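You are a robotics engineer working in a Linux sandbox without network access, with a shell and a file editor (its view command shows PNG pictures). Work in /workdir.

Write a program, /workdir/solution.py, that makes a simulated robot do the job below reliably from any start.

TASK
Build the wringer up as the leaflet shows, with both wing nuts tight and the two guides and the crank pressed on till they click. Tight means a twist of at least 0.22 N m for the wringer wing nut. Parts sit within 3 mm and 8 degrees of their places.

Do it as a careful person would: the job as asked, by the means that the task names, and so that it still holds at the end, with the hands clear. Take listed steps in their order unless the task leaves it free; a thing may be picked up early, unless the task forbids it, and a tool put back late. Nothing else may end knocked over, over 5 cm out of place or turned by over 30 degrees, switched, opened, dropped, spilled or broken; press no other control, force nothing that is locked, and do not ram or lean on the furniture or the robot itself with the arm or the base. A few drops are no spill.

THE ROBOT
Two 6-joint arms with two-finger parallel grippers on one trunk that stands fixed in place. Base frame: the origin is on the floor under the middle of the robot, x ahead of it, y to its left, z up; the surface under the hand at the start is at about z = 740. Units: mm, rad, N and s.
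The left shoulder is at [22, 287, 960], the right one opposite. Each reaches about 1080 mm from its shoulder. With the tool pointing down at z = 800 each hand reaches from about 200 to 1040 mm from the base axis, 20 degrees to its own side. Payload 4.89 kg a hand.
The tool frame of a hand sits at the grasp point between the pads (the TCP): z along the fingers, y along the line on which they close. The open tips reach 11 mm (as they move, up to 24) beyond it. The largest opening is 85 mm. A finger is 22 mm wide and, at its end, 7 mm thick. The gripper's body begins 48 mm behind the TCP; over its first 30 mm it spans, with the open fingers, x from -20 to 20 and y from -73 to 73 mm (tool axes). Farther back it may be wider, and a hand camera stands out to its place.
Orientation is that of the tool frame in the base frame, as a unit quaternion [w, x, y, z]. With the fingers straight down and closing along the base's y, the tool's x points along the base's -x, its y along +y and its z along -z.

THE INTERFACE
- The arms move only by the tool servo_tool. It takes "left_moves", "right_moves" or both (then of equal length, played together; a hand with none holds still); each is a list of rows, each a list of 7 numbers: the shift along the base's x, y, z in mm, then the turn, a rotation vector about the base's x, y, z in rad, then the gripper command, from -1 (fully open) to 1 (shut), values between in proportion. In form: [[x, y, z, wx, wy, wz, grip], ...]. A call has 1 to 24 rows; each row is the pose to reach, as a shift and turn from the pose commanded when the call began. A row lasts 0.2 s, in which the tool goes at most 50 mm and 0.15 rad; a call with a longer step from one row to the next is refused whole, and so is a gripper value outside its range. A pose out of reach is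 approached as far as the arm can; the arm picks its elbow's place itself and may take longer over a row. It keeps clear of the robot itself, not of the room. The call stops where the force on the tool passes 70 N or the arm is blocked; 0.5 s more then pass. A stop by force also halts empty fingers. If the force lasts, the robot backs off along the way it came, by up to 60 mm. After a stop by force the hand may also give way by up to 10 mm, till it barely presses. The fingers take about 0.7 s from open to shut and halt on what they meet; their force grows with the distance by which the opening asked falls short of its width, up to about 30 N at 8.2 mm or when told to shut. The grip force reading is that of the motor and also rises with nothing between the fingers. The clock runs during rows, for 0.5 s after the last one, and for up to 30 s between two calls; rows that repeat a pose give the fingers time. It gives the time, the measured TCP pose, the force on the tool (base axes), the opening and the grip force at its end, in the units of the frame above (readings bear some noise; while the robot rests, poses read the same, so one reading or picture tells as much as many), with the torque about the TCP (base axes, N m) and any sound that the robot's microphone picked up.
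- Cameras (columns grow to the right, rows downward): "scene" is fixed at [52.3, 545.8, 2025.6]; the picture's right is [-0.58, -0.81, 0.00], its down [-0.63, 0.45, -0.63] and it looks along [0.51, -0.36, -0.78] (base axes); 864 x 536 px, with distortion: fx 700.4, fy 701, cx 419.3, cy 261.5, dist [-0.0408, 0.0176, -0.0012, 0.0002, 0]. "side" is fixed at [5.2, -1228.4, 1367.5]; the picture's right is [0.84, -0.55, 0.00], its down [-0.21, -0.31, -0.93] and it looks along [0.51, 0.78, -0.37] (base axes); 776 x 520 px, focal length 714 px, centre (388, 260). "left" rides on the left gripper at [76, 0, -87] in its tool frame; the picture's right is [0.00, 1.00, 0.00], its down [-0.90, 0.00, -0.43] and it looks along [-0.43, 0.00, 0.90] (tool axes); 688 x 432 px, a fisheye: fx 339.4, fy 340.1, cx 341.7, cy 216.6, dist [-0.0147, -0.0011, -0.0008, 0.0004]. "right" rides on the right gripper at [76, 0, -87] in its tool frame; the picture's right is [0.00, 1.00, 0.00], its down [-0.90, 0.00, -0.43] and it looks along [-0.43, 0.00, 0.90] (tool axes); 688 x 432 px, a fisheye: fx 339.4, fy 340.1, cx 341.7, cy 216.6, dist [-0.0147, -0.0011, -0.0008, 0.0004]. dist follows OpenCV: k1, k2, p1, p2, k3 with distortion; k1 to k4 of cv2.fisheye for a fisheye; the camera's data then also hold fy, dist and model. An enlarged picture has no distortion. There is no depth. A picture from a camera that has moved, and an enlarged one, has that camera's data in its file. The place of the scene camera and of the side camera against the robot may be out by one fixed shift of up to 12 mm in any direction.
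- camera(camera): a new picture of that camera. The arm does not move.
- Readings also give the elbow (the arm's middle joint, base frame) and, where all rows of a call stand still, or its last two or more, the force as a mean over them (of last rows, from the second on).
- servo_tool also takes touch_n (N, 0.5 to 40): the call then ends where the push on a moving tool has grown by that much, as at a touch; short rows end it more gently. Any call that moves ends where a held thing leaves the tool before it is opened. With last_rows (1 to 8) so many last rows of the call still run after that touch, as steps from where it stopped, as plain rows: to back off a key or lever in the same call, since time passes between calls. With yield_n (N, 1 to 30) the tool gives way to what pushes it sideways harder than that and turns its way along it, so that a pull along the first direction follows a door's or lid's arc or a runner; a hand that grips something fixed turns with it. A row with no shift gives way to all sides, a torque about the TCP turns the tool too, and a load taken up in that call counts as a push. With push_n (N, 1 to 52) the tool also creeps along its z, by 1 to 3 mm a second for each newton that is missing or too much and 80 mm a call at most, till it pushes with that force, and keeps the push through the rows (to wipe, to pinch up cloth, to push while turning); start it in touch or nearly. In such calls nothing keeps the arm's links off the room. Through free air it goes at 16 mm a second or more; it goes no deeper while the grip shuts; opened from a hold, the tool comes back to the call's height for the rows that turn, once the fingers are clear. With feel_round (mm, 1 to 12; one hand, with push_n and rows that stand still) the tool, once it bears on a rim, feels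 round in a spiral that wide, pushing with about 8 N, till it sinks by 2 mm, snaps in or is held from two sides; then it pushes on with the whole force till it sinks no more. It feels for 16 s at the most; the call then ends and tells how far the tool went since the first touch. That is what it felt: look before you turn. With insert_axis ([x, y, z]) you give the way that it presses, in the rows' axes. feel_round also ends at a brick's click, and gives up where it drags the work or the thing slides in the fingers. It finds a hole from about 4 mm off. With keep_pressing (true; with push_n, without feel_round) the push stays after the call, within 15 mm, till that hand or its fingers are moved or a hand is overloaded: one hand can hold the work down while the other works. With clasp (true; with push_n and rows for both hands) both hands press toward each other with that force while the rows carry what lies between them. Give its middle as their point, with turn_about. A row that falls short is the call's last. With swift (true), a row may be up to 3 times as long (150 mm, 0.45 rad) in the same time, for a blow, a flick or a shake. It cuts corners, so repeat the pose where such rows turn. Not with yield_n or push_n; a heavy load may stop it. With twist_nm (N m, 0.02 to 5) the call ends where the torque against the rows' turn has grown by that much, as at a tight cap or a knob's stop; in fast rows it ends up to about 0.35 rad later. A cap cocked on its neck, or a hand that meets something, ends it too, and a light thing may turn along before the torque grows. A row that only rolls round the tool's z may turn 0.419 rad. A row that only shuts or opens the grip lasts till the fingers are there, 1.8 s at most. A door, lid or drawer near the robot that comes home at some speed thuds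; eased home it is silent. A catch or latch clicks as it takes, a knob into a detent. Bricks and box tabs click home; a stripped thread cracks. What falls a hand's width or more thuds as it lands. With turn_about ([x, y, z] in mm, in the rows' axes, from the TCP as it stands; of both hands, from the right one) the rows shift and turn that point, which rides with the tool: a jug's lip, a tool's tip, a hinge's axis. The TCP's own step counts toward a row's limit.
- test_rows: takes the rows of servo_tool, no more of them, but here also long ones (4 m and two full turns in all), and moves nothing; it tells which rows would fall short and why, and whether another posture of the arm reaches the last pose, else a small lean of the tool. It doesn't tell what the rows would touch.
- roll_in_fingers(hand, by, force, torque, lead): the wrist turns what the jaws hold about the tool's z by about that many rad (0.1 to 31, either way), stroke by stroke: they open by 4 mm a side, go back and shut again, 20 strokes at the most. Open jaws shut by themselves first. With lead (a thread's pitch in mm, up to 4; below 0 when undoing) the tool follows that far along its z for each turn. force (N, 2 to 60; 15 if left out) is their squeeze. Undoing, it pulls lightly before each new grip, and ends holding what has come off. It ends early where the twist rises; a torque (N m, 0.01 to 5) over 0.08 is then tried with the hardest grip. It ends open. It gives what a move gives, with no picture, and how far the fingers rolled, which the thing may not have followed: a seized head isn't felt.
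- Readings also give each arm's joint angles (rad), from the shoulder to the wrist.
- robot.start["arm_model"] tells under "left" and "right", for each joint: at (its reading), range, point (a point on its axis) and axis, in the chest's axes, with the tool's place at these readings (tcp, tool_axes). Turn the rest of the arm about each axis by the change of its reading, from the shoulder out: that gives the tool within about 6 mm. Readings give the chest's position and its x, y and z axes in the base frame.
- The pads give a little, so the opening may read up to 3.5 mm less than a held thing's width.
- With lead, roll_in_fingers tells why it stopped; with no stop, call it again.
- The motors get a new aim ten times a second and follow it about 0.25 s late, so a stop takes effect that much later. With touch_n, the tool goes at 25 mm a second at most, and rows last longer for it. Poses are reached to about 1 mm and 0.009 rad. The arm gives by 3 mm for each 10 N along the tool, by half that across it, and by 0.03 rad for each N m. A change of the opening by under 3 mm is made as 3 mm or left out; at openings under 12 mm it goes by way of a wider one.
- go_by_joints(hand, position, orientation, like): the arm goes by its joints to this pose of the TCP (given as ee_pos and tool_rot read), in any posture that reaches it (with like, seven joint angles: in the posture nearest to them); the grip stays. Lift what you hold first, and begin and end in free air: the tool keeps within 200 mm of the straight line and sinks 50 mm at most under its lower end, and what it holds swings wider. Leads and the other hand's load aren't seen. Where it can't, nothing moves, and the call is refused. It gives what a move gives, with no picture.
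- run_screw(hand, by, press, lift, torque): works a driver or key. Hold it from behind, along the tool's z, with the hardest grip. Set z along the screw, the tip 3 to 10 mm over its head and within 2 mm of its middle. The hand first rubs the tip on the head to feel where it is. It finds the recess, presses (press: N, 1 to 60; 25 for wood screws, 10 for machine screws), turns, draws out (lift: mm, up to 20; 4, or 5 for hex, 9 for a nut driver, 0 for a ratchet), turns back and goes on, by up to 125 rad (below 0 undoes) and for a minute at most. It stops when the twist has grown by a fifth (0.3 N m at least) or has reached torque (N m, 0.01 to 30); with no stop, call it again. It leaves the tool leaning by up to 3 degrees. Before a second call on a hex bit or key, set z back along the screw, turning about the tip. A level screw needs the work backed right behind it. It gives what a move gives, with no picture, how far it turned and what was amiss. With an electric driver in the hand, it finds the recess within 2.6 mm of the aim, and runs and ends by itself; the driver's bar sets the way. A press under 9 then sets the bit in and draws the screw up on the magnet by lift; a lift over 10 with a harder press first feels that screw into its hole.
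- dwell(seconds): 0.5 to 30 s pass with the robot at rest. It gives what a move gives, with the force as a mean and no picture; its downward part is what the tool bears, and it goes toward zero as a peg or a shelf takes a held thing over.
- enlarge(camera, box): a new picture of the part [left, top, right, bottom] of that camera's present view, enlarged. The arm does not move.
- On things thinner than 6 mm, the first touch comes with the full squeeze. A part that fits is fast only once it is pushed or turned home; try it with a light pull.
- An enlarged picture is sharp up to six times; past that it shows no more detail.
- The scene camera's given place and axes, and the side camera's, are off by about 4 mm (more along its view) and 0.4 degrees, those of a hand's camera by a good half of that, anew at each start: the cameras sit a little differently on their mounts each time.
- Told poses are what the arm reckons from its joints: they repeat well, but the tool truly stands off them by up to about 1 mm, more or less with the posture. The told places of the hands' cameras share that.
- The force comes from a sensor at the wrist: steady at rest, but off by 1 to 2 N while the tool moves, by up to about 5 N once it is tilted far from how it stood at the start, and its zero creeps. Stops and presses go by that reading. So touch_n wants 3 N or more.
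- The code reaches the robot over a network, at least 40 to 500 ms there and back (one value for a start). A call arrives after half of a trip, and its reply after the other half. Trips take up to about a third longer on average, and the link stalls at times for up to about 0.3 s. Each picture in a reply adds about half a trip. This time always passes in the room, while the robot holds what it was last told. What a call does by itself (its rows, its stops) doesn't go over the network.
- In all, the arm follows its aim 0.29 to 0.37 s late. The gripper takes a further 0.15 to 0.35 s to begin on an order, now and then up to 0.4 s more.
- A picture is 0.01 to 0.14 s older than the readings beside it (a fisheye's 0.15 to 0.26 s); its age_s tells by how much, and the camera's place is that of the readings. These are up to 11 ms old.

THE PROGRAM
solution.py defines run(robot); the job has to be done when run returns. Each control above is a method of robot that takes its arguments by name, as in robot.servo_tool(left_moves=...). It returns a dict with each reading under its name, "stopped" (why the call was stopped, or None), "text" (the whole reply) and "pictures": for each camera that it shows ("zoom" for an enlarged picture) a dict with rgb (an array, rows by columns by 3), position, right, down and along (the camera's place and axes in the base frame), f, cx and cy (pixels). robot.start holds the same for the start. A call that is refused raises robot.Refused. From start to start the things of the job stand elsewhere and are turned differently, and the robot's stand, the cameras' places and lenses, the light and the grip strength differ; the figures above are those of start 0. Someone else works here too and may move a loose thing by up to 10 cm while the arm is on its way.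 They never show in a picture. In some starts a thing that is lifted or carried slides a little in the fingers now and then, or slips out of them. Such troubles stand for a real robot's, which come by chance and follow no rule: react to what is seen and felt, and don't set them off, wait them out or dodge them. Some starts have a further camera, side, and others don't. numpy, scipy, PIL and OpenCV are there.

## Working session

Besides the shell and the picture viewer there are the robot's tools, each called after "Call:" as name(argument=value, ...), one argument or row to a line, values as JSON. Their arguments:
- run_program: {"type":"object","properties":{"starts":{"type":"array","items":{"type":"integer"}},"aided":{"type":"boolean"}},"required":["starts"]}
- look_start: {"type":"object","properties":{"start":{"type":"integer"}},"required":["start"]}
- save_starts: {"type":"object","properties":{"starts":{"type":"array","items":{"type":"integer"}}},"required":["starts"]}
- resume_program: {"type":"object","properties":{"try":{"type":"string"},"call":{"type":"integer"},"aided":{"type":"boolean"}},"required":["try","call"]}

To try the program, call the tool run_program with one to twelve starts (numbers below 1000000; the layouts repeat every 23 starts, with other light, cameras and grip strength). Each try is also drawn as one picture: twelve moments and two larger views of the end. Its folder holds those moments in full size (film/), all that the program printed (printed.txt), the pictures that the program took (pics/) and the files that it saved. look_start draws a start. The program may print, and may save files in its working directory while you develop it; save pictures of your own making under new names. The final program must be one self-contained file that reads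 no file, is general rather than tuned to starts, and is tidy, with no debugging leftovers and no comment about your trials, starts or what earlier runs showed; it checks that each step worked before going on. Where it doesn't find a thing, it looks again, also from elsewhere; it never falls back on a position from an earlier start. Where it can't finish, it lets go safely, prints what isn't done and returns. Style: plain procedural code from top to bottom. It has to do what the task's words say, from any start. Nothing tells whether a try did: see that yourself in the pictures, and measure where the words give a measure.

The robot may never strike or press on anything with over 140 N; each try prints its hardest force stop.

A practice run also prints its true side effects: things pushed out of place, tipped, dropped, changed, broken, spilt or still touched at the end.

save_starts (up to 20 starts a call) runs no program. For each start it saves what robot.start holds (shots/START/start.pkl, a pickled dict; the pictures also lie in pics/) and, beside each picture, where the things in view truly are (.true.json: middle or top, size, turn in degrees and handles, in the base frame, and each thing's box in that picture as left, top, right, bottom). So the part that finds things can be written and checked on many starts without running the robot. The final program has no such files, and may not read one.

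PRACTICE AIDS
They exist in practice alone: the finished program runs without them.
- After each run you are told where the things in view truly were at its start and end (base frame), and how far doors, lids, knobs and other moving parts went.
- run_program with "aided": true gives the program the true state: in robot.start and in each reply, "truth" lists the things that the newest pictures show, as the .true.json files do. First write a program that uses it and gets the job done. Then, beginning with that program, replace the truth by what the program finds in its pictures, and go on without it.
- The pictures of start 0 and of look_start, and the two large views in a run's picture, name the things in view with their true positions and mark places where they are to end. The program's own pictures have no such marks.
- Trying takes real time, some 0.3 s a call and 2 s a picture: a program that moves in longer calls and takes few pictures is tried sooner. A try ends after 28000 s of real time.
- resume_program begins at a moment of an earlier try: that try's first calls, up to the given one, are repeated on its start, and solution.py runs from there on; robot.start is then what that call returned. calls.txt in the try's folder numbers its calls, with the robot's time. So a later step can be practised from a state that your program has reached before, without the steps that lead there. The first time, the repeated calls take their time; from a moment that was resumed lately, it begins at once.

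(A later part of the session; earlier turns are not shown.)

```bash
cd /workdir; cat dev/src/06_survey.py dev/src/08_handle.py
```

```text
# ---------------------------------------------------------------- finding things

COUNTS = {"trough": 1, "axle block": 2, "cream roller": 1, "red roller": 1, "pressure block": 2, "spring": 2,
          "yoke": 1, "wing nut": 2, "feed board": 1, "guide": 2, "crank": 1}

LOOK_ALIKE = ["spring", "guide"]

# A colour, what a patch of it may be, and the least and the largest area of such a patch.
CLUES = [(RED, ["red roller"], 1500, 2e4), (CREAM, ["cream roller", "trough"], 1500, 3e4),
         (GREEN, ["yoke"], 1500, 2e4), (GREEN, ["crank"], 300, 4000),
         (WOOD, ["feed board"], 1500, 2e4), (WOOD, ["pressure block"], 300, 5000), (BROWN, ["axle block"], 400, 7000),
         (BRASS, ["wing nut"], 60, 1200), (BLACK, LOOK_ALIKE, 120, 2000), (STEEL, ["trough"], 1500, 3e4)]


def snap(arm, item=None, margin=12):
    """A picture from the hand's camera: a wide one, or one enlarged round a thing."""
    centre, half = np.array([arm.lens.size[0] / 2, 0]), 0.45 * arm.lens.size[1]
    if item:
        points = apply(item.pose, SHAPES[item.kind].corners)[:, None] + margin * np.vstack([np.eye(3), -np.eye(3)])
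        seen = apply(inv(arm.tool @ arm.mount), points.reshape(-1, 3))
        angle = np.arctan2(norm(seen[:, :2], axis=1), seen[:, 2])
        uv = (arm.lens.centre + arm.lens.f * angle[:, None] * unit(seen[:, :2])).clip(0, arm.lens.size)
        centre, half = (uv.min(0) + uv.max(0)) / 2, np.clip(np.ptp(uv, axis=0).max() / 2, 50, arm.lens.size[1] / 2)
    centre = centre.clip(half, arm.lens.size - half)
    reply = note(world.robot.enlarge(camera=arm.name, box=[int(v) for v in (*(centre - half), *(centre + half))]))
    return picture(arm, reply["pictures"]["zoom"])


def carried(arm):
    return thing(arm.load.kind, arm.tool @ arm.load.grip)


def besides(item=None):
    """All things but this one, with what the hands carry."""
    return [other for other in world.things if other is not item] + [carried(arm) for arm in world.arms if arm.load]


def forget(item):
    world.things = [other for other in world.things if other is not item]
    world.last_seen = middle(item)


def loose(kind=None):
    return [item for item in world.things if item.kind in HOLDS and not item.fitted and kind in (None, item.kind)]


def lacks(kind):
    return sum(item.kind == kind for item in besides()) < COUNTS[kind]


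def missing():
    return [kind for kind in HOLDS if lacks(kind)]


def lookouts(height=560):
    """Arms with poses from which their cameras see the whole depth of the table."""
    return [(arm, raised(arm, shift(635, arm.side * y, world.table_z + height) @ turn("y", -12) @ DOWN, 0))
            for arm in world.arms for y in (140, 480, 820)]


def frame_views(arm):
    """Poses from which the hand's camera sees the frame from different sides."""
    aim = apply(world.frame.pose, (0, 0, 90))
    heading = np.degrees(np.arctan2(*(aim - arm.base)[1::-1]))
    return [raised(arm, shift(*aim) @ turn("z", heading) @ turn("y", -pitch) @ turn("x", sway) @ turn("z", roll)
                   @ DOWN @ shift(25, 0, -285), OVER_ALL)
            for pitch, sway, roll in ((50, 0, -135), (15, -25, -80), (0, 0, 0), (15, 25, 80), (50, 0, 135))]


def find_table(views):
    """The corners of the table top."""
    grid = np.dstack([*np.mgrid[300:1500:5, -1400:1400:5], np.full((240, 560), world.table_z)])
    plain = np.zeros(grid.shape[:2], np.uint8)
    for pic in views:
        like = likeness(pic.tint, TABLE).astype(np.float32) * ~blind_mask(pic, [])
        plain |= cv2.remap(like, pixels(pic, grid).astype(np.float32), None, cv2.INTER_LINEAR) > 0.5
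    _, labels, stats, _ = cv2.connectedComponentsWithStats(cv2.morphologyEx(plain, cv2.MORPH_OPEN, np.ones((7, 7))))
    top = grid[(labels > 0) & (stats[labels, cv2.CC_STAT_AREA] > 1000)][:, :2]
    return np.percentile(top, (0.2, 99.8), axis=0)


def find_large(kind, colour, views):
    """The best match for a large thing in the wide views."""
    found = [recognise(pic, [kind], uv, SHAPES[kind].radius, world.things)
             for pic in views for _, uv in patches(pic, colour, blind_mask(pic, world.things), 12000)[:2]]
    score, item = best_of(*found)
    return item if score > 0.4 else None


def calibrate(frame, views):
    """How a hand camera truly sits, and the frame's pose, from views of the frame."""
    sightings = [(pic, "frame", lambda x, pic=pic, k=12 + 6 * k:
                  inv(pic.told @ motion(x[:6] + x[k:k + 6])) @ frame.pose @ motion(x[6:12]),
                  hand_things(pic.tool, pic.opening)) for k, pic in enumerate(views)]
    spread = [3] * 3 + [0.004] * 3 + [10, 10, 0.1, 0.0005, 0.0005, 0.05] + ([0.3] * 3 + [0.0005] * 3) * len(views)
    x, agree = adjust(sightings, spread, (8, 5, 4, 3, 2, 1, 0.6, 0.4))
    return motion(x[:6]), frame.pose @ motion(x[6:12]), agree


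def measure(arm, item):
    """Measures a loose thing anew, and forgets it if it is no longer there or turns out to be another.

    Of a small part that lies against something, it is enough to find the colours.
    """
    kind, pic, others = item.kind, snap(arm, item, 20), besides(item)
    if colour_match(pic, item, others)[0] < 0.25:
        return
    views = item.views[-2:] + [pic]
    T, agree = refine(views, item, others, LEANING if item.views else ON_TABLE, (6, 4, 3, 2, 1.2, 0.7, 0.5))
    found = thing(kind, T, views if item.views else ())
    if agree < 0.75 and not small(item):
        leaning, better = refine(views, found, others, LEANING, (10, 10, 6, 4, 3, 2, 1.2, 0.7, 0.5))
        if better > agree + 0.15:
            T, agree, found = leaning, better, thing(kind, leaning, views)
    trust = 0.08 * (apart(kind, T, item.pose) < 3) if item.sure and kind != "wing nut" else -0.15
    score = (agree + colour_match(pic, found, others)[1]) / 2 + trust
    if score < 0.8:
        kinds = LOOK_ALIKE if kind in LOOK_ALIKE else [kind]
        score, found = best_of((score, found), recognise(pic, kinds, pixels(pic, middle(item)), 25, others))
    if score < 0.6 and small(item) and gap(item, others) < 6:
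        match, T = match_poses(pic, kind, [item.pose], 20, blind_mask(pic, []))[0]
        score, found = best_of((score, found), (match + 0.15, thing(kind, T, [pic])))
    if score < 0.45 or found.kind != kind:
        forget(item)
        if score > 0.75 and lacks(found.kind):
            world.things.append(found)
        raise Setback(f"the {kind} is not where it was")
    T = found.pose if kind != "cream roller" or long_end_right(pic, found) else found.pose @ DOWN
    T = min(T @ SYMMETRIES[kind], key=lambda S: apart(kind, S, item.pose))
    if len(SYMMETRIES[kind]) > 2:
        T = T @ turn("z", np.degrees(between(UPRIGHT, inv(T) @ item.pose)[5]))
    item.pose, item.views = T, found.views


def explained(pic, colour):
    """The mask of the pixels where known things may show this colour. Parts may lie on the frame's base."""
    known = [item for item in besides() if item is not world.frame or colour in (GREEN, BLACK, STEEL, CREAM)]
    return blind_mask(pic, [item for item in known if item.kind != "rack" or colour in (WOOD, BROWN, BRASS)])


def add_rack():
    """Notes the rack, which stands under the two rollers."""
    rollers = loose("red roller") + loose("cream roller")
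    if len(rollers) == 2 and not any(item.kind == "rack" for item in world.things):
        (x0, y0), (x1, y1) = (roller.pose[:2, 3] for roller in rollers)
        yaw = np.degrees(np.arctan2(y1 - y0, x1 - x0))
        world.things.append(thing("rack", shift((x0 + x1) / 2, (y0 + y1) / 2, world.table_z) @ turn("z", yaw)))


def look_around(arm, least_score=0.66):
    """Forgets loose things that are gone from the camera's view, and adds missing ones that are in it."""
    pic = snap(arm)
    for item in loose():
        share, match = colour_match(pic, item, besides(item))
        if share > 0.6 and match < 0.35:
            forget(item)
    for colour, kinds, least, most in CLUES:
        for area, uv in patches(pic, colour, explained(pic, colour), least)[:8] if any(map(lacks, kinds)) else ():
            if area > most or not any(map(lacks, kinds)) or covered(pic, loose())[int(uv[1]), int(uv[0])]:
                continue
            spot, radius = on_level(pic, uv, world.table_z + 12)[0], SHAPES[kinds[0]].radius
            close = snap(arm, thing("wing nut", shift(*spot)), 1.4 * radius)
            score, item = recognise(close, kinds, pixels(close, spot), max(15, 0.7 * radius), besides())
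            if score > least_score and lacks(item.kind) and over_table(middle(item)):
                item.sure = score > 0.87
                world.things.append(item)
                add_rack()
                if item.kind == "cream roller" and not long_end_right(snap(arm, item, 35), item):
                    item.pose = item.pose @ DOWN


def make_sure(item):
    """Takes a closer look at a thing that was not clearly seen."""
    arm = min(world.arms, key=lambda arm: norm(middle(item) - arm.base))
    heading = np.degrees(np.arctan2(*(middle(item) - arm.base)[1::-1]))
    view = shift(*middle(item)) @ turn("z", heading) @ turn("y", -22) @ DOWN @ shift(z=-170)
    low = raised(arm, view, 150)
    travel(arm, low if room_along(arm, way_up(arm, low, OVER_ALL), 85, world.things) > 25 else raised(arm, view, OVER_ALL), 85)
    try:
        measure(arm, item)
        item.sure = True
    except Setback as setback:
        print(setback)


def search(least_score=0.66):
    """Looks for what is missing, first where a thing was last seen and then from elsewhere."""
    views = [(arm, T) for arm, T in lookouts() if world.table[0, 1] - 100 < T[1, 3] < world.table[1, 1] + 100]
    views.sort(key=lambda view: abs(view[1][1, 3] - world.last_seen[1]))
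    for arm, T in views + [(arm, T) for arm in world.arms for T in frame_views(arm)]:
        travel(arm, T, 85)
        look_around(arm, least_score)
        for item in loose():
            if not item.sure:
                make_sure(item)
        if not missing():
            break
    world.unfound = missing()


def find_frame(height):
    """Finds the table, the frame and the leaflet from that height, and how the hand cameras truly sit."""
    world.things, views = [], []
    for arm, T in lookouts(height):
        travel(arm, T)
        views.append(snap(arm))
    world.table = find_table(views)
    world.frame = find_large("frame", GREEN, views)
    if not world.frame:
        raise Setback("the frame is not in sight")
    world.things.append(world.frame)
    world.things += filter(None, [find_large("leaflet", STEEL, views)])
    for arm in world.arms[::-1]:
        views = []
        for T in frame_views(arm):
            travel(arm, T)
            views.append(snap(arm, world.frame))
        arm.camera_error, arm.frame, agree = calibrate(world.frame, views)
        if agree < 0.4:
            raise Setback("the frame is not clearly seen")
        world.frame.pose = arm.frame
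    world.frame.pose = nudged(world.arms[0].frame, between(world.arms[0].frame, world.arms[1].frame) / 2)


def survey():
    """Finds the frame and the parts. Tells whether the work can begin."""
    for height in (560, 490, 620):
        try:
            find_frame(height)
            world.last_seen = apply(world.frame.pose, (0, 400, 0))
            search()
            world.surveyed = True
            break
        except Setback as setback:
            print(setback)
    return world.surveyed


# ---------------------------------------------------------------- picking up and putting down

def edge_field(pic):
    """The direction of the edges at each pixel near the fingers, whichever side of them is the lighter."""
    per_mm = pic.f / 115
    smooth = cv2.GaussianBlur(pic.lab, (0, 0), 0.2 * per_mm)
    gx, gy = (cv2.Sobel(smooth, -1, *order) * per_mm / 8 for order in ((1, 0), (0, 1)))
    energy = (gx * gx + gy * gy).sum(2) + 1e-6
    scale = np.sqrt(energy * (cv2.GaussianBlur(energy, (0, 0), 1.5 * per_mm) + 4))
    field = np.dstack([(gx * gx - gy * gy).sum(2) / scale, 2 * (gx * gy).sum(2) / scale]).astype(np.float32)
    return field - cv2.GaussianBlur(field, (0, 0), 1.5 * per_mm)


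def looks(pic, field, marks):
    """How the picture looks at these points, which are given in the camera's axes."""
    return unit(cv2.remap(field, project(pic, marks).astype(np.float32), None, cv2.INTER_LINEAR).ravel())


def take_over(arm, item, step):
    """Makes a part that the jaws have just shut on the arm's load, and notes how it looks in them."""
    forget(item)
    level = turn("z", np.degrees(np.arctan2(-arm.tool[0, 1], arm.tool[1, 1])))
    source = item.pose @ step.grasp @ inv(step.hold.tool)
    held = thing(item.kind, arm.tool @ inv(step.hold.tool))
    held.pose = shift(*across(middle(thing(item.kind, source)) - middle(held), arm.tool[:3, 1])) @ held.pose
    pic = snap(arm, held)
    reaches = (6, 4, 3, 2, 1, 0.6, 0.4)[0 if apart(item.kind, source, item.pose) > 1 else 2:]
    held.pose, _ = refine([pic], held, world.things, (3, 1, 0.02, 0.01, 0.0003, 0.02), reaches, level)
    points = apply(held.pose, SHAPES[item.kind].points)
    points = apply(inv(pic.eye), points[in_view(pic, points, [held] + hand_things(pic.tool, pic.opening))])
    marks = points[:, None] + [(x, y, 0) for x, y in product(np.linspace(-1, 1, 7), repeat=2)]
    arm.load = Record(kind=item.kind, grip=inv(arm.tool) @ held.pose, hold=step.hold, shut=arm.opening,
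                      marks=marks, look=looks(pic, edge_field(pic), marks), source=shift(z=2.5) @ source)


def measure_load(arm):
    """Measures how far the load has slid in the fingers since it was last looked at."""
    load, pic = arm.load, snap(arm, carried(arm))
    field, up = edge_field(pic), pic.eye[2, :3]
    score, sunk = max((load.look @ looks(pic, field, load.marks - d * up) - 0.1 * (d != 0), d) for d in np.arange(-5, 14, 0.25))
    if score < 0.1:
        raise Setback(f"the {load.kind} does not lie in the fingers as it should")
    load.grip, load.marks = shift(*-sunk * arm.tool[2, :3]) @ load.grip, load.marks - sunk * up
    load.look = unit(load.look + looks(pic, field, load.marks))


def has_room(arm, tool, opening, item=None):
    """Whether the hand can still come down to that pose."""
    others = [other for other in world.things if other is not item]
    return (np.hypot(*posture(arm, tool)[1:3]) < STRETCH + 1.5
            and room_along(arm, way_off(arm, tool, 105), opening, others, arm.load) > 0.5)


def come_down(item, step):
    """Brings the empty hand to its pose at the part, and measures the part on the way."""
    arm, planned = step.arm, item.pose
    world.tried.append(planned @ step.grasp)
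    travel(arm, way_off(arm, planned @ step.grasp, 105)[-1], step.opening)
    look_around(arm)
    if not any(other is item for other in world.things):
        raise Setback(f"the {item.kind} is not where it was")
    for short in (1,) if step.rough else (4, 0):
        measure(arm, item)
        if step.rough and item.views:
            item.pose = shift(*middle(item) - middle(thing(item.kind, planned))) @ planned
        if apart(item.kind, planned, item.pose) > 7 or norm(planned[2, :3] - item.pose[2, :3]) > 0.2:
            raise Setback(f"the {item.kind} lies otherwise than planned for")
        goal = shift(z=short) @ item.pose @ step.grasp
        if short and not has_room(arm, item.pose @ step.grasp, step.opening, item):
            raise Setback(f"there is no room to get at the {item.kind}")
        follow(arm, way_off(arm, goal, 105)[::-1] if short else [goal], touch_n=5)
        if norm(between(arm.tool, goal)[:3]) > 3:
            raise Setback(f"the fingers met something on the way to the {item.kind}")


def shove(item, step):
    """Pushes a part over the table to where it can be taken."""
    come_down(item, step)
    follow(step.arm, [shift(*step.stroke) @ step.arm.aim], 0.1, touch_n=6)
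    forget(item)
    follow(step.arm, [shift(*unit(step.stroke) * -8) @ step.arm.aim], 0.2)


def pick(item, step):
    arm = step.arm
    come_down(item, step)
    set_jaws(arm, 0)
    if not (arm.opening > 2.5 if step.rough else -5 < arm.opening - step.hold.width < 2.5):
        set_jaws(arm, step.opening)
        raise Setback(f"the fingers did not get the {item.kind}")
    take_over(arm, item, step)
    if stopped := follow(arm, way_off(arm, arm.tool, 20, arm.load)[1:], 0.4)["stopped"]:
        raise Setback(stopped)


def let_go(arm, play=JAW_PLAY):
    """Opens the jaws a little. Gives the thing that they held."""
    item = carried(arm)
    set_jaws(arm, arm.load.hold.width + play)
    world.things.append(item)
    arm.load = None
    return item


def set_down(arm, goal):
    """Lowers the load till it touches the table, lets go, and sees how it came to lie.

    A finger that is under the part is drawn out sideways, which lets the part down on its foot.
    """
    height = apply(goal, SHAPES[arm.load.kind].corners)[:, 2].min() - world.table_z
    for push in (3, 5):
        if carried(arm).pose[2, 3] > goal[2, 3] + 3.5 - height:
            follow(arm, [shift(z=-3.5 - height) @ goal @ inv(arm.load.grip)], 0.05, touch_n=push)
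    hold, under = arm.load.hold, abs(arm.tool[2, 1]) > 0.75
    item = let_go(arm, 6 if under else JAW_PLAY)
    if under:
        follow(arm, [shift(*-22 * unit(arm.tool[:2, 2])) @ arm.tool], 0.1)
        goal = goal @ hold.tool @ inv(hold.standing)
    item.pose = shift(z=-2.5) @ goal
    rise(arm, 105)
    measure(arm, item)


def put(arm, goal):
    travel(arm, raised(arm, goal @ inv(arm.load.grip), 20, arm.load))
    measure_load(arm)
    look_around(arm)
    if not has_room(arm, goal @ inv(arm.load.grip), arm.load.hold.width + JAW_PLAY):
        raise Setback(f"there is no room to put the {arm.load.kind} down")
    set_down(arm, goal)


def put_back(arm):
    """Sets a load down where it came from."""
    travel(arm, raised(arm, arm.load.source @ inv(arm.load.grip), 40, arm.load))
    set_down(arm, arm.load.source)


def rake(arm, item, goal, stroke):
    """Pushes a part over the table with the board that the hand holds. The board's stroke ends at the goal."""
    start, planned = shift(*-stroke) @ goal, item.pose
    travel(arm, raised(arm, start @ inv(arm.load.grip), 40, arm.load))
    measure_load(arm)
    measure(arm, item)
    if apart(item.kind, planned, item.pose) > 5:
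        raise Setback(f"the {item.kind} lies otherwise than planned for")
    bring(arm, [start], touch_n=5)
    if norm(between(carried(arm).pose, start)[:3]) > 4:
        raise Setback(f"the board met something on the way to the {item.kind}")
    bring(arm, [goal], 0.1, touch_n=6)
    forget(item)
    world.last_seen = world.last_seen + stroke
    follow(arm, [shift(*unit(stroke) * -8) @ arm.aim], 0.2)
    put_back(arm)
```

```bash
cd /workdir; cat dev/src/07_plan.py
```

```text
# ---------------------------------------------------------------- holds, and the way to a good one

def holds(rest, yaw, width, points, depth, tilts, fits=False, cost=0.0, skew=32):
    """Holds on a part that lies as in rest.

    The jaws close along y turned by yaw; the fingers lean by each tilt and reach that deep below
    each point. With fits, the part can be fitted from these holds. Shutting jaws turn a part
    straight that lies askew by up to skew degrees.
    """
    found = []
    for point, tilt, flip in product(points, {s * t for t in tilts for s in SIDES}, (0, 180)):
        lean = np.sin(np.radians(tilt))
        tool = (shift(*point) @ inv(rest) @ turn("z", yaw) @ shift(8.8 * lean, 0, 11 * abs(lean) - depth)
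                @ turn("y", -tilt) @ turn("z", flip) @ DOWN @ shift(z=-tip(width)))
        found.append(Record(tool=tool, standing=tool, width=width, fits=fits, skew=skew,
                            cost=cost + norm(np.subtract(point, points[0])) / 50 + (tilt / 60) ** 2))
    return found


LEANS = (0, 7, 15, 22, 30, 38, 45, 53)
WING_SPAN, HUB_HEIGHT, HUB_RADIUS = 33.6, 9.5, 7.8


def block_holds(top, depth, peg=0):
    return (holds(UPRIGHT, 90, 31.4, [(0, y, top) for y in (0, -11, 11)], depth, (0, 5, 10, 15, 20), True)
            + holds(UPRIGHT, 90, 31.4, [(0, y, top) for y in (0, -11, 11)], 24, LEANS, cost=0.2)
            + holds(UPRIGHT, 0, 42.7, [(x, 0, top) for x in (-10, 10)], 26, LEANS, cost=0.5, skew=0)
            + holds(ON_SIDE, 90, 31.4, [(0, 21.3, top - 12)], 24, LEANS[::2], cost=0.5)
            + holds(turn("y", 90), 0, 42.7, [(-15.7, 0, top - 14)], 22, LEANS[::2], cost=0.7, skew=8)
            + holds(turn("y", 90), 90, top + peg, [(-15.7, 0, (top + peg) / 2)], 26, LEANS[::2], cost=1, skew=0))


def bar_holds(width):
    return (holds(UPRIGHT, 0, width, [(x, 0, 12) for x in (0, -20, 20)], 10.5, LEANS, True)
            + holds(UPRIGHT, 0, width, [(x, 0, 12) for x in (-40, 40)], 10.5, LEANS, True, cost=3))


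def hub_holds():
    """Holds on the edge of a lying nut's hub, clear of its wings.

    To stand the nut up, the hand tips it till its foot touches the table beside the lower finger.
    """
    found = []
    for tilt, flip in product([0] + [s * t for t in LEANS[2:] for s in SIDES], (0, 180)):
        tool = (shift(7 * np.sign(tilt), 2.9, HUB_HEIGHT / 2) @ inv(ON_SIDE) @ turn("z", flip) @ DOWN
                @ shift(z=-tip(HUB_HEIGHT)))
        tipped = shift(0, -HUB_RADIUS, 4) @ turn("x", 35) @ shift(y=HUB_RADIUS)
        found.append(Record(tool=turn("z", tilt) @ tool, standing=turn("z", tilt) @ tipped @ tool,
                            width=HUB_HEIGHT, fits=False, skew=16, cost=bool(tilt) + (tilt / 90) ** 2))
    return found


ROLLER_HOLDS = holds(ON_SIDE, 90, 40, [(0, 0, z) for z in (0, -15, 15)], 11, (0, 10, 20, 30, 40), True, skew=0)
HOLDS = {
    "trough": holds(UPRIGHT, 0, 55, [(x, 0, 24) for x in (0, -18, 18)], 19, (0, 7, 14, 21, 30, 45), True),
    "axle block": block_holds(57, 12),
    "cream roller": ROLLER_HOLDS,
    "red roller": ROLLER_HOLDS,
    "pressure block": block_holds(29.4, 11, 11.7),
    "spring": (holds(UPRIGHT, 0, 19, [(0, 0, 31)], 13, (0, 7, 14, 21), True)
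               + holds(UPRIGHT, 0, 19, [(0, 0, 31), (0, 0, 36)], 21, LEANS, cost=0.2)
               + holds(ON_SIDE, 90, 19, [(0, 0, 16)], 8, LEANS, cost=0.5)),
    "yoke": bar_holds(30),
    "wing nut": (holds(UPRIGHT, 90, WING_SPAN, [(0, 0, 13)], 9, (0,), True, skew=0)
                 + holds(ON_SIDE, 90, WING_SPAN, [(0, 0, 13)], 6.5, LEANS[3:], skew=0)
                 + holds(ON_SIDE, 90, WING_SPAN, [(0, 0, 13)], 6.5, LEANS[:3], cost=1.5, skew=0)
                 + holds(turn("x", 121), 90, WING_SPAN, [(0, 0, 12)], 4, LEANS, cost=1, skew=0)
                 + hub_holds()),
    "feed board": bar_holds(42),
    "guide": (holds(UPRIGHT, 0, 21.8, [(0, 0, 33)], 27, (20, 27, 34), True)
              + holds(turn("x", 93.5), 90, 21.8, [(0, 0, 13.5)], 8.7, LEANS)
              + holds(turn("x", 93.5), 0, 33, [(0, 0, 16.4)], 8.3, LEANS, cost=0.6, skew=8)),
    "crank": (holds(HANDLE_UP, 0, 23.8, [(0, 0, 15)], 11, (20, 27, 34, 41), True)
              + holds(ON_SIDE, 0, 7.4, [(36, 0, 21.1)], 9, LEANS, cost=0.3)
              + holds(inv(ON_SIDE), 0, 7.4, [(36, 0, 21.1)], 9, LEANS, cost=0.3)
              + holds(ON_SIDE, 90, 24, [(65, 0, 62)], 9, LEANS, cost=1)
              + holds(inv(ON_SIDE), 90, 24, [(65, 0, 62)], 9, LEANS, cost=1)),
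}
HOLDS = {kind: [hold for hold in options
                if gaps(placed_balls(hold.tool, hand_balls(round(hold.width) + 4)), [thing(kind, UPRIGHT)]).min() > 0.7]
         for kind, options in HOLDS.items()}

ROUND = [turn("z", a) for a in range(0, 360, 15)]
SYMMETRIES = {kind: [UPRIGHT, turn("z", 180)] for kind in HOLDS} | {
    "cream roller": ROUND, "red roller": ROUND + [T @ DOWN for T in ROUND], "guide": ROUND,
    "spring": ROUND + [T @ shift(z=31.5) @ DOWN for T in ROUND], "crank": [UPRIGHT]}
JAW_PLAY = 10

# Ways to come at a part: how far askew, how much wider than the hold the jaws open, and the cost.
APPROACHES = [(0, JAW_PLAY, 0), (0, 5.5, 3)] + [(s * a, 6 + 0.7 * a, 2.5 + a / 8) for a in (8, 16, 24, 32) for s in SIDES]


def tightness(room, least):
    return np.inf if room < least else 2 * max(0, 1 - (room - least) / 10) ** 2 + 6 * max(0, 1 - (room - least) / 3) ** 2


def tool_poses(kind, T, putting=False):
    """The tool's poses that take a part at T, or put it there, by symmetry and hold."""
    return (T @ SYMMETRIES[kind])[:, None] @ [hold.standing if putting and T[2, 2] > 0.99 else hold.tool for hold in HOLDS[kind]]


def reach_costs(kind, tools):
    """How awkward such poses are, by arm, symmetry and hold."""
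    widths, costs = np.array([(hold.width, hold.cost) for hold in HOLDS[kind]]).T
    rise = tools[..., 2, :]
    lowest = rise[..., 3] + tip(widths) * rise[..., 2] - 11 * abs(rise[..., 0]) - (widths / 2 + 12) * abs(rise[..., 1])
    costs = np.where(lowest > world.table_z, costs + 4 * rise[..., 1] ** 2, np.inf)
    return costs + [strain(arm, tools.reshape(-1, 4, 4)).reshape(costs.shape) for arm in world.arms]


def table_cost(arm, tool, opening, things, load=None):
    """How tight it is for the hand to come down to the table in this pose, and to rise with the load."""
    balls = arm_balls(arm, tool, opening)
    if (balls[:, 2] - 1.15 * balls[:, 3]).min() < world.table_z or gaps(balls, things, 2).min() < 1.5:
        return np.inf
    way = way_off(arm, tool, OVER_ALL, load)
    return tightness(min(room_along(arm, way[:2], opening, things), room_along(arm, way[2:], opening, things, load)), 1.5)


def grasps(item):
    """The tool's poses on a part as it lies, for each approach in turn, and their reach costs."""
    square, tools, costs = tool_poses(item.kind, item.pose), [], []
    pivots = square[..., :3, 3] + 17 * square[..., :3, 2]
    for skew, _, cost in APPROACHES:
        tools.append(turn("z", skew) @ square)
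        tools[-1][..., :3, 3] += pivots - apply(turn("z", skew), pivots)
        costs.append(reach_costs(item.kind, tools[-1]) + [cost if abs(skew) <= hold.skew else np.inf for hold in HOLDS[item.kind]])
    return np.concatenate(tools), np.concatenate(costs, axis=1)


def approach(item, index):
    return APPROACHES[index // len(SYMMETRIES[item.kind])]


def mistrust(tool):
    """A cost for a tool pose that has been tried more than once for the present job."""
    return 4 * max(0, sum(norm((tool - T) * (100, 100, 100, 1)) < 30 for T in world.tried) - 1)


def grasp_cost(arm, item, tool, hold, index, things):
    """How tight it is to take the part with one of its grasps."""
    skew, play, _ = approach(item, index)
    load = Record(kind=item.kind, grip=inv(hold.tool))
    cost = table_cost(arm, tool, hold.width + play, things, load) + mistrust(tool)
    if skew and cost < np.inf:
        turned = placed_balls(tool @ load.grip, SHAPES[item.kind].balls)
        if hold.width + play > 85 or room_along(arm, [tool], hold.width + play, [item]) < 1.5 or gaps(turned, things).min() < 0:
            return np.inf
    return cost


def access(item, things):
    """The cost of the easiest grasp on a part."""
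    tools, costs = grasps(item)
    best = np.inf
    for a, s, h in zip(*np.unravel_index(costs.argsort(axis=None), costs.shape)):
        if costs[a, s, h] >= best - 0.5:
            break
        best = min(best, costs[a, s, h] + grasp_cost(world.arms[a], item, tools[s, h], HOLDS[item.kind][h], s, things))
    return best


def standoff(job, T):
    """How far a part at T is out of its seat."""
    return (T[:3, 3] - job.seat[:3, 3]) @ job.out


def clear_of(job):
    """How far out of its seat a part is free of the frame."""
    return job.entry + (35 if job.kind == "spring" else 10)


def seat_cost(arm, job, tool, hold, things):
    """How tight it is to bring a part with this hold to where it is let go."""
    load = Record(kind=job.kind, grip=inv(hold.tool))
    length = clear_of(job) - standoff(job, tool @ load.grip)
    way = [shift(*job.out * d) @ tool for d in np.linspace(0, length, int(length / 15) + 2)]
    cost = strain(arm, way[-1]) + tightness(room_along(arm, way, hold.width + 6, things), 0.5)
    if cost < np.inf:
        cost += tightness(room_along(arm, way_up(arm, way[-1], OVER_ALL, load), hold.width, things, load), 3)
    return cost


def free_spots(item, things):
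    """Free spots of the table for a part, each with a cost for being out of the way, near the edge or beyond the frame."""
    (x0, y0), (x1, y1) = world.table
    grid = np.array([(x, y, world.table_z + 5, 0) for x in np.arange(x0 + 70, (x0 + x1) / 2 + 40, 20)
                     for y in np.arange(y0 + 90, y1 - 90, 20)])
    grid = grid[gaps(grid, [other for other in things if other.needs_room], 300) > 110 + SHAPES[item.kind].radius]
    merit = gaps(grid, things, 110) - 0.2 * abs(grid[:, 0] - x0 - 190) - 0.04 * abs(grid[:, 1] - world.frame.pose[1, 3])
    found = []
    for _ in range(12):
        spot = grid[merit.argmax()]
        merit[norm(grid - spot, axis=1) < 110] = -np.inf
        detour = norm(spot[:2] - middle(item)[:2]) + abs(spot[1] - world.frame.pose[1, 3])
        edge = min(spot[0] - x0, spot[1] - y0, y1 - spot[1], 190)
        beyond = gaps(rod(middle(item), spot[:3], 10), [world.frame]).min() < 0
        found.append((spot[:2], detour / 400 + (190 - edge) / 50 + 1.5 * beyond))
    return found


def stages(item, things):
    """Poses in which a part may be put down, each with the cost of its spot and for being cramped."""
    form, found = SHAPES[item.kind], []
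    for (spot, cost), (rest, yaws, doubt) in product(free_spots(item, things), RESTS[item.kind][:1 if "roller" in item.kind else None]):
        for yaw in yaws[::4 if form.radius > 80 else 2] if doubt < 0.06 else ():
            T = shift(*spot, world.table_z + 2.5) @ turn("z", yaw) @ rest
            balls = placed_balls(T, form.balls)
            if balls[:, 0].min() > world.table[0, 0] + 15 and (room := gaps(balls, things, 70).min()) > 10:
                found.append((T, cost + 2 + 3 * (1 - room / 70) ** 2 + 100 * doubt))
    return found


def cheapest_chain(links, tolls, seated, early):
    """The cheapest way from place 0 to a seated one, as (arm, place, hold) for each taking and letting go.

    links holds the costs by arm, place and hold. With early, the first leg may not end at the seat.
    """
    onward = np.where(seated, tolls, np.inf)
    for _ in range(4):
        held = (links + onward[:, None]).min(1, keepdims=True)
        onward = np.where(seated, tolls, tolls + (links + held).min((0, 2)))
    chain, place, totals = [], 0, []
    while not seated[place]:
        sums = links[:, place, None] + links + np.where(seated & (early and not chain), np.inf, onward)[:, None]
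        if sums.min() == np.inf:
            return [], np.inf
        a, goal, h = np.unravel_index(sums.argmin(), sums.shape)
        chain, place, totals = chain + [(a, place, h), (a, goal, h)], goal, totals + [sums.min()]
    return chain, totals[0]


def plan(item, job, early=False):
    """The first of the easiest series of picks that gets the part to its seat, or None.

    Gives the arm, the hold, the tool's pose on the part and the jaws' opening, the pose to bring
    the part to, whether that is at the seat, and the cost of the whole series.
    """
    things, options = besides(item), HOLDS[item.kind]
    places = job.releases + stages(item, things)
    tools, costs = ([entry] for entry in grasps(item))
    tools += [tool_poses(item.kind, T, True) for T, _ in places]
    costs += [reach_costs(item.kind, poses) for poses in tools[1:]]
    seated = np.array([0 < n <= len(job.releases) for n in range(len(tools))])
    tolls = np.array([np.inf] + [toll for _, toll in places])
    links, checked = np.stack([cost.min(1) for cost in costs], axis=1), set()
    links[:, seated[:, None] & [not hold.fits for hold in options]] = np.inf
    while True:
        chain, total = cheapest_chain(links, tolls, seated, early)
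        chain = [(a, n, costs[n][a, :, h].argmin(), h) for a, n, h in chain]
        if checked >= set(chain):
            break
        for a, n, s, h in sorted(set(chain) - checked, key=lambda link: link[1]):
            arm, tool, hold = world.arms[a], tools[n][s, h], options[h]
            if n == 0:
                extra = grasp_cost(arm, item, tool, hold, s, things)
            elif seated[n]:
                extra = seat_cost(arm, job, tool, hold, built_before(job) if early else things)
            else:
                extra = table_cost(arm, tool, hold.width + JAW_PLAY, things, Record(kind=item.kind, grip=inv(hold.tool)))
            checked.add((a, n, s, h))
            costs[n][a, s, h] += extra
            links[a, n, h] = costs[n][a, :, h].min()
            if extra > 0:
                break
    if not chain:
        return None
    (a, _, s, h), (_, n, t, _) = chain[:2]
    skew, play, _ = approach(item, s)
    if (skew or item.views) and seated[n] and "roller" not in item.kind:
        return plan(item, job, True)
    return Record(arm=world.arms[a], hold=options[h], grasp=inv(item.pose) @ tools[0][s, h],
                  opening=options[h].width + play, goal=tools[n][t, h] @ inv(options[h].tool),
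                  last=seated[n], rough=False, cost=total)


# Tool poses with the finger tips about the origin, from all sides and at several heights, and their costs.
ROUGH_GRASPS = [(shift(z=height) @ turn("z", heading) @ turn("y", tilt) @ turn("x", sway) @ DOWN @ shift(z=4 - tip(20)),
                 height / 6 + (tilt / 45) ** 2 + (sway / 20) ** 2)
                for heading, tilt, sway, height in product(range(0, 360, 20), range(-51, 52, 17), (-25, 0, 25), (-2, 2, 7, 14))]


def plan_rescue(item):
    """How a small part, however it lies, is taken round its middle and put where it can settle, or None."""
    things, corners, best = besides(item), apply(item.pose, SHAPES[item.kind].corners), Record(cost=np.inf)
    moves = [shift(*spot - middle(item)[:2], world.table_z + 2.5 - corners[:, 2].min())
             for spot, _ in sorted(free_spots(item, things)[:6], key=lambda entry: entry[1])]
    tools = shift(*middle(item)) @ [T for T, _ in ROUGH_GRASPS]
    widths = np.ptp(corners @ tools[:, :3, 1].T, axis=0)
    costs = np.array([strain(arm, tools) + widths / 8 + [cost for _, cost in ROUGH_GRASPS] for arm in world.arms])
    body = np.array([apply(inv(tool) @ item.pose, np.vstack(SHAPES[item.kind].inner)) for tool in tools])
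    costs[:, np.mean((abs(body[..., 0]) < 10) & (body[..., 2] < tip(20) - 1), axis=1) < 0.1] = np.inf
    for a, g in zip(*np.unravel_index(costs.argsort(axis=None), costs.shape)):
        if costs[a, g] >= best.cost - 0.5:
            break
        arm, tool, opening = world.arms[a], tools[g], min(85, widths[g] + 14)
        cost = costs[a, g] + mistrust(tool) + table_cost(arm, tool, opening, things)
        if cost < best.cost and table_cost(arm, tool, widths[g] / 2, things) < np.inf:
            hold = Record(tool=inv(item.pose) @ tool, width=widths[g])
            for move in moves:
                if strain(arm, move @ tool) + table_cost(arm, move @ tool, widths[g] + JAW_PLAY, things) < np.inf:
                    best = Record(arm=arm, hold=hold, grasp=hold.tool, opening=opening, goal=move @ item.pose,
                                  last=False, rough=True, cost=cost)
                    break
    return best if best.cost < np.inf else None


def built_before(job):
    """The fixed things, and the parts that are in their seats when this job's turn comes."""
    earlier = takewhile(lambda other: other is not job, world.jobs)
    return [item for item in world.things if item.kind not in HOLDS] + [thing(other.kind, other.seat) for other in earlier]


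def shoved(item, point, stroke):
    """The poses that a part passes when a point of it is pushed over the table."""
    form, poses = SHAPES[item.kind], [item.pose]
    point, step = apply(inv(item.pose), point), stroke / 6
    for _ in range(6):
        centre = apply(poses[-1], form.middle)
        lever = (apply(poses[-1], point) - centre) * (1, 1, 0)
        spin = np.cross(lever, step) / (form.radius ** 2 / 3 + lever @ lever)
        poses.append(shift(*centre + step - np.cross(spin, lever)) @ motion([0, 0, 0, *spin]) @ shift(*-centre) @ poses[-1])
    return poses


@lru_cache(maxsize=None)
def pushers(opening):
    """Tool poses with a finger's tip closely over the origin, and the whole hand over its level."""
    found = []
    for heading, tilt, roll in product(range(0, 360, 20), (3, 6, 9, 13, 18, 25, 35, 45, 55), range(0, 360, 30)):
        T = turn("z", heading) @ turn("y", tilt) @ turn("z", roll) @ DOWN @ shift(0, opening / 2, -tip(opening))
        balls = placed_balls(T, hand_balls(opening))
        height = 2 - (balls[:, 2] - balls[:, 3]).min()
        if height - 9 * abs(T[2, 0]) < 9:
            found.append(shift(z=height) @ T)
    return np.array(found)


def shoving_pose(item, point, stroke, things, limit):
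    """How a finger best pushes a point of the part by the stroke: cost, arm, opening and first pose."""
    options, floor = [], max(world.table_z, apply(item.pose, SHAPES[item.kind].corners)[:, 2].min())
    for arm, opening in product(world.arms, (0, 85)):
        poses = shift(*point[:2], floor) @ pushers(opening)
        costs = np.maximum(strain(arm, poses), strain(arm, shift(*stroke) @ poses)) + 4 + 4 * poses[:, 2, 2] + opening / 85
        options += [(cost, arm, opening, T) for cost, T in zip(costs, poses)]
    best = (limit, None, None, None)
    for cost, arm, opening, T in sorted(options, key=lambda option: option[0]):
        if cost >= best[0] - 0.5:
            break
        if gaps(arm_balls(arm, T, opening), things, 1).min() > 0:
            while (room := gaps(placed_balls(T, hand_balls(opening)), [item]).min()) < 3:
                T, cost = shift(*unit(stroke) * (room - 4)) @ T, cost + (4 - room) / 8
            cost += mistrust(T)
            for tool in (shift(*stroke * share) @ T for share in (0, 1, 0.5)):
                cost += table_cost(arm, tool, opening, things) / 2 if max(cost, strain(arm, tool)) < best[0] else np.inf
            best = min(best, (cost, arm, opening, T), key=lambda option: option[0])
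    return best


def strokes(item, lengths):
    """Pushes after which the part can be taken, the best first: cost, point, stroke."""
    things, form, options = besides(item), SHAPES[item.kind], []
    rim = apply(item.pose, form.points) - middle(item)
    room = min(2, gaps(placed_balls(item.pose, form.balls), things).min() - 1)
    for angle, share, length in product(range(0, 360, 30), (0, -0.7, 0.7) if form.radius > 50 else (0,), lengths):
        ahead, aside = turn("z", angle)[:3, :2].T
        line = np.interp(share, (-1, 1), ((rim @ aside).min(), (rim @ aside).max()))
        point = middle(item) + (rim[abs(rim @ aside - line) < 5] @ ahead).min() * ahead + line * aside
        poses = shoved(item, point, length * ahead)
        swept = np.vstack([placed_balls(T, form.balls) for T in poses])
        if over_table(swept).all() and gaps(swept, things).min() > room:
            options.append((access(thing(item.kind, poses[-1]), things) + length / 80, point, (length + 4) * ahead))
    return sorted((option for option in options if option[0] < np.inf), key=lambda option: option[0])


def plan_shove(item):
    """The push with a finger after which the part is easiest to take, or None."""
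    best = Record(cost=np.inf)
    for cost, point, stroke in strokes(item, (25, 50, 80)):
        if cost < best.cost:
            extra, arm, opening, start = shoving_pose(item, point, stroke, besides(item), best.cost - cost)
            if arm:
                best = Record(cost=cost + extra, arm=arm, opening=opening, grasp=inv(item.pose) @ start,
                              stroke=stroke, rough=False)
    return best if best.cost < np.inf else None


# Poses in which the feed board pushes along x at the origin: with its side, or with its lowered end.
BLADES = ([shift(-21, s * 80) @ turn("z", 90) for s in SIDES]
          + [turn("y", -slope) @ shift(103, 0, 6) @ turn("x", flip) @ shift(z=-6) for slope in (60, 75, 90) for flip in (0, 180)])


def plan_rake(item, board):
    """How the board pushes a part that no finger gets at: the first step with the board, and the stroke."""
    others = [other for other in besides(item) if other is not board]
    for (_, point, stroke), blade in product(strokes(item, (60, 120, 180, 260)), BLADES):
        start = shift(*point[:2], world.table_z + 3) @ turn("z", np.degrees(np.arctan2(stroke[1], stroke[0]))) @ blade
        while gaps(placed_balls(item.pose, SHAPES[item.kind].balls), [thing(board.kind, start)]).min() < 6:
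            start = shift(*-unit(stroke)) @ start
        poses = [shift(*stroke * share) @ start for share in np.linspace(0, 1, 13)]
        if (sum(reach_costs(board.kind, tool_poses(board.kind, T)) for T in poses[::6]).min() < np.inf
                and gaps(np.vstack([placed_balls(T, SHAPES[board.kind].balls) for T in poses]), others).min() > 4):
            job = Record(kind=board.kind, seat=poses[-1], out=-unit(stroke), entry=norm(stroke) - 10, releases=[(poses[-1], 0)])
            if step := plan(board, job):
                return step, stroke
    return None, None


def list_jobs():
    """The leaflet's steps: each part's seat, the way out of it, how far out it begins to engage,
    and the poses in which the hand may let go of it."""
    def job(kind, seat, entry, releases=((UPRIGHT, 0),), out=(0, 0, 1)):
        seat = world.frame.pose @ seat
        return Record(kind=kind, seat=seat, entry=entry, part=None, arm=None, done=False,
                      out=world.frame.pose[:3, :3] @ out,
                      releases=[(seat @ T, cost) for T, cost in releases])

    along = turn("z", 90)
    fork_top, red_z, yoke_top = SLOT_FLOOR + 57, AXLE_Z + 40, POST_TOP + 12
    return [
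        job("trough", shift(z=BASE_TOP) @ along, 6),
        *[job("axle block", shift(0, s * UPRIGHT_Y, SLOT_FLOOR) @ along, POST_TOP - SLOT_FLOOR,
              [(shift(z=z), z / 12) for z in (0, 6, 12, 20, 30)]) for s in SIDES],
        job("cream roller", shift(z=AXLE_Z) @ ON_SIDE, fork_top + 20 - AXLE_Z),
        job("red roller", shift(z=red_z) @ ON_SIDE, fork_top + 20 - red_z),
        *[job("pressure block", shift(0, s * UPRIGHT_Y, red_z + 6) @ along, POST_TOP - red_z - 6) for s in SIDES],
        *[job("spring", shift(0, s * UPRIGHT_Y, red_z + 35.4), 11.7, [(shift(z=z), z / 12) for z in (0, 4)])
          for s in SIDES],
        job("yoke", shift(z=POST_TOP) @ along, STUD_TOP - POST_TOP),
        *[job("wing nut", shift(-s * STUD_X, s * UPRIGHT_Y, yoke_top), STUD_TOP - yoke_top,
              [(shift(z=8) @ turn("y", -lean) @ turn("z", a), lean / 3) for a in range(0, 180, 30) for lean in (0, 1.5, 3, 4.5)])
          for s in SIDES],
        job("feed board", shift(PIN_X, 0, PIN_FOOT) @ along, PIN_TOP - PIN_FOOT,
            [(shift(z=21) @ turn("x", -a), a / 5) for a in (12, 14, 16, 18)]),
        *[job("guide", shift(PIN_X, s * PIN_Y, PIN_FOOT + 12), PIN_TOP - PIN_FOOT - 12, [(shift(z=1), 0)])
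          for s in SIDES],
        job("crank", shift(0, 14 - AXLE_END, AXLE_Z) @ ON_SIDE @ turn("z", -90), 14, out=(0, -1, 0))]
```

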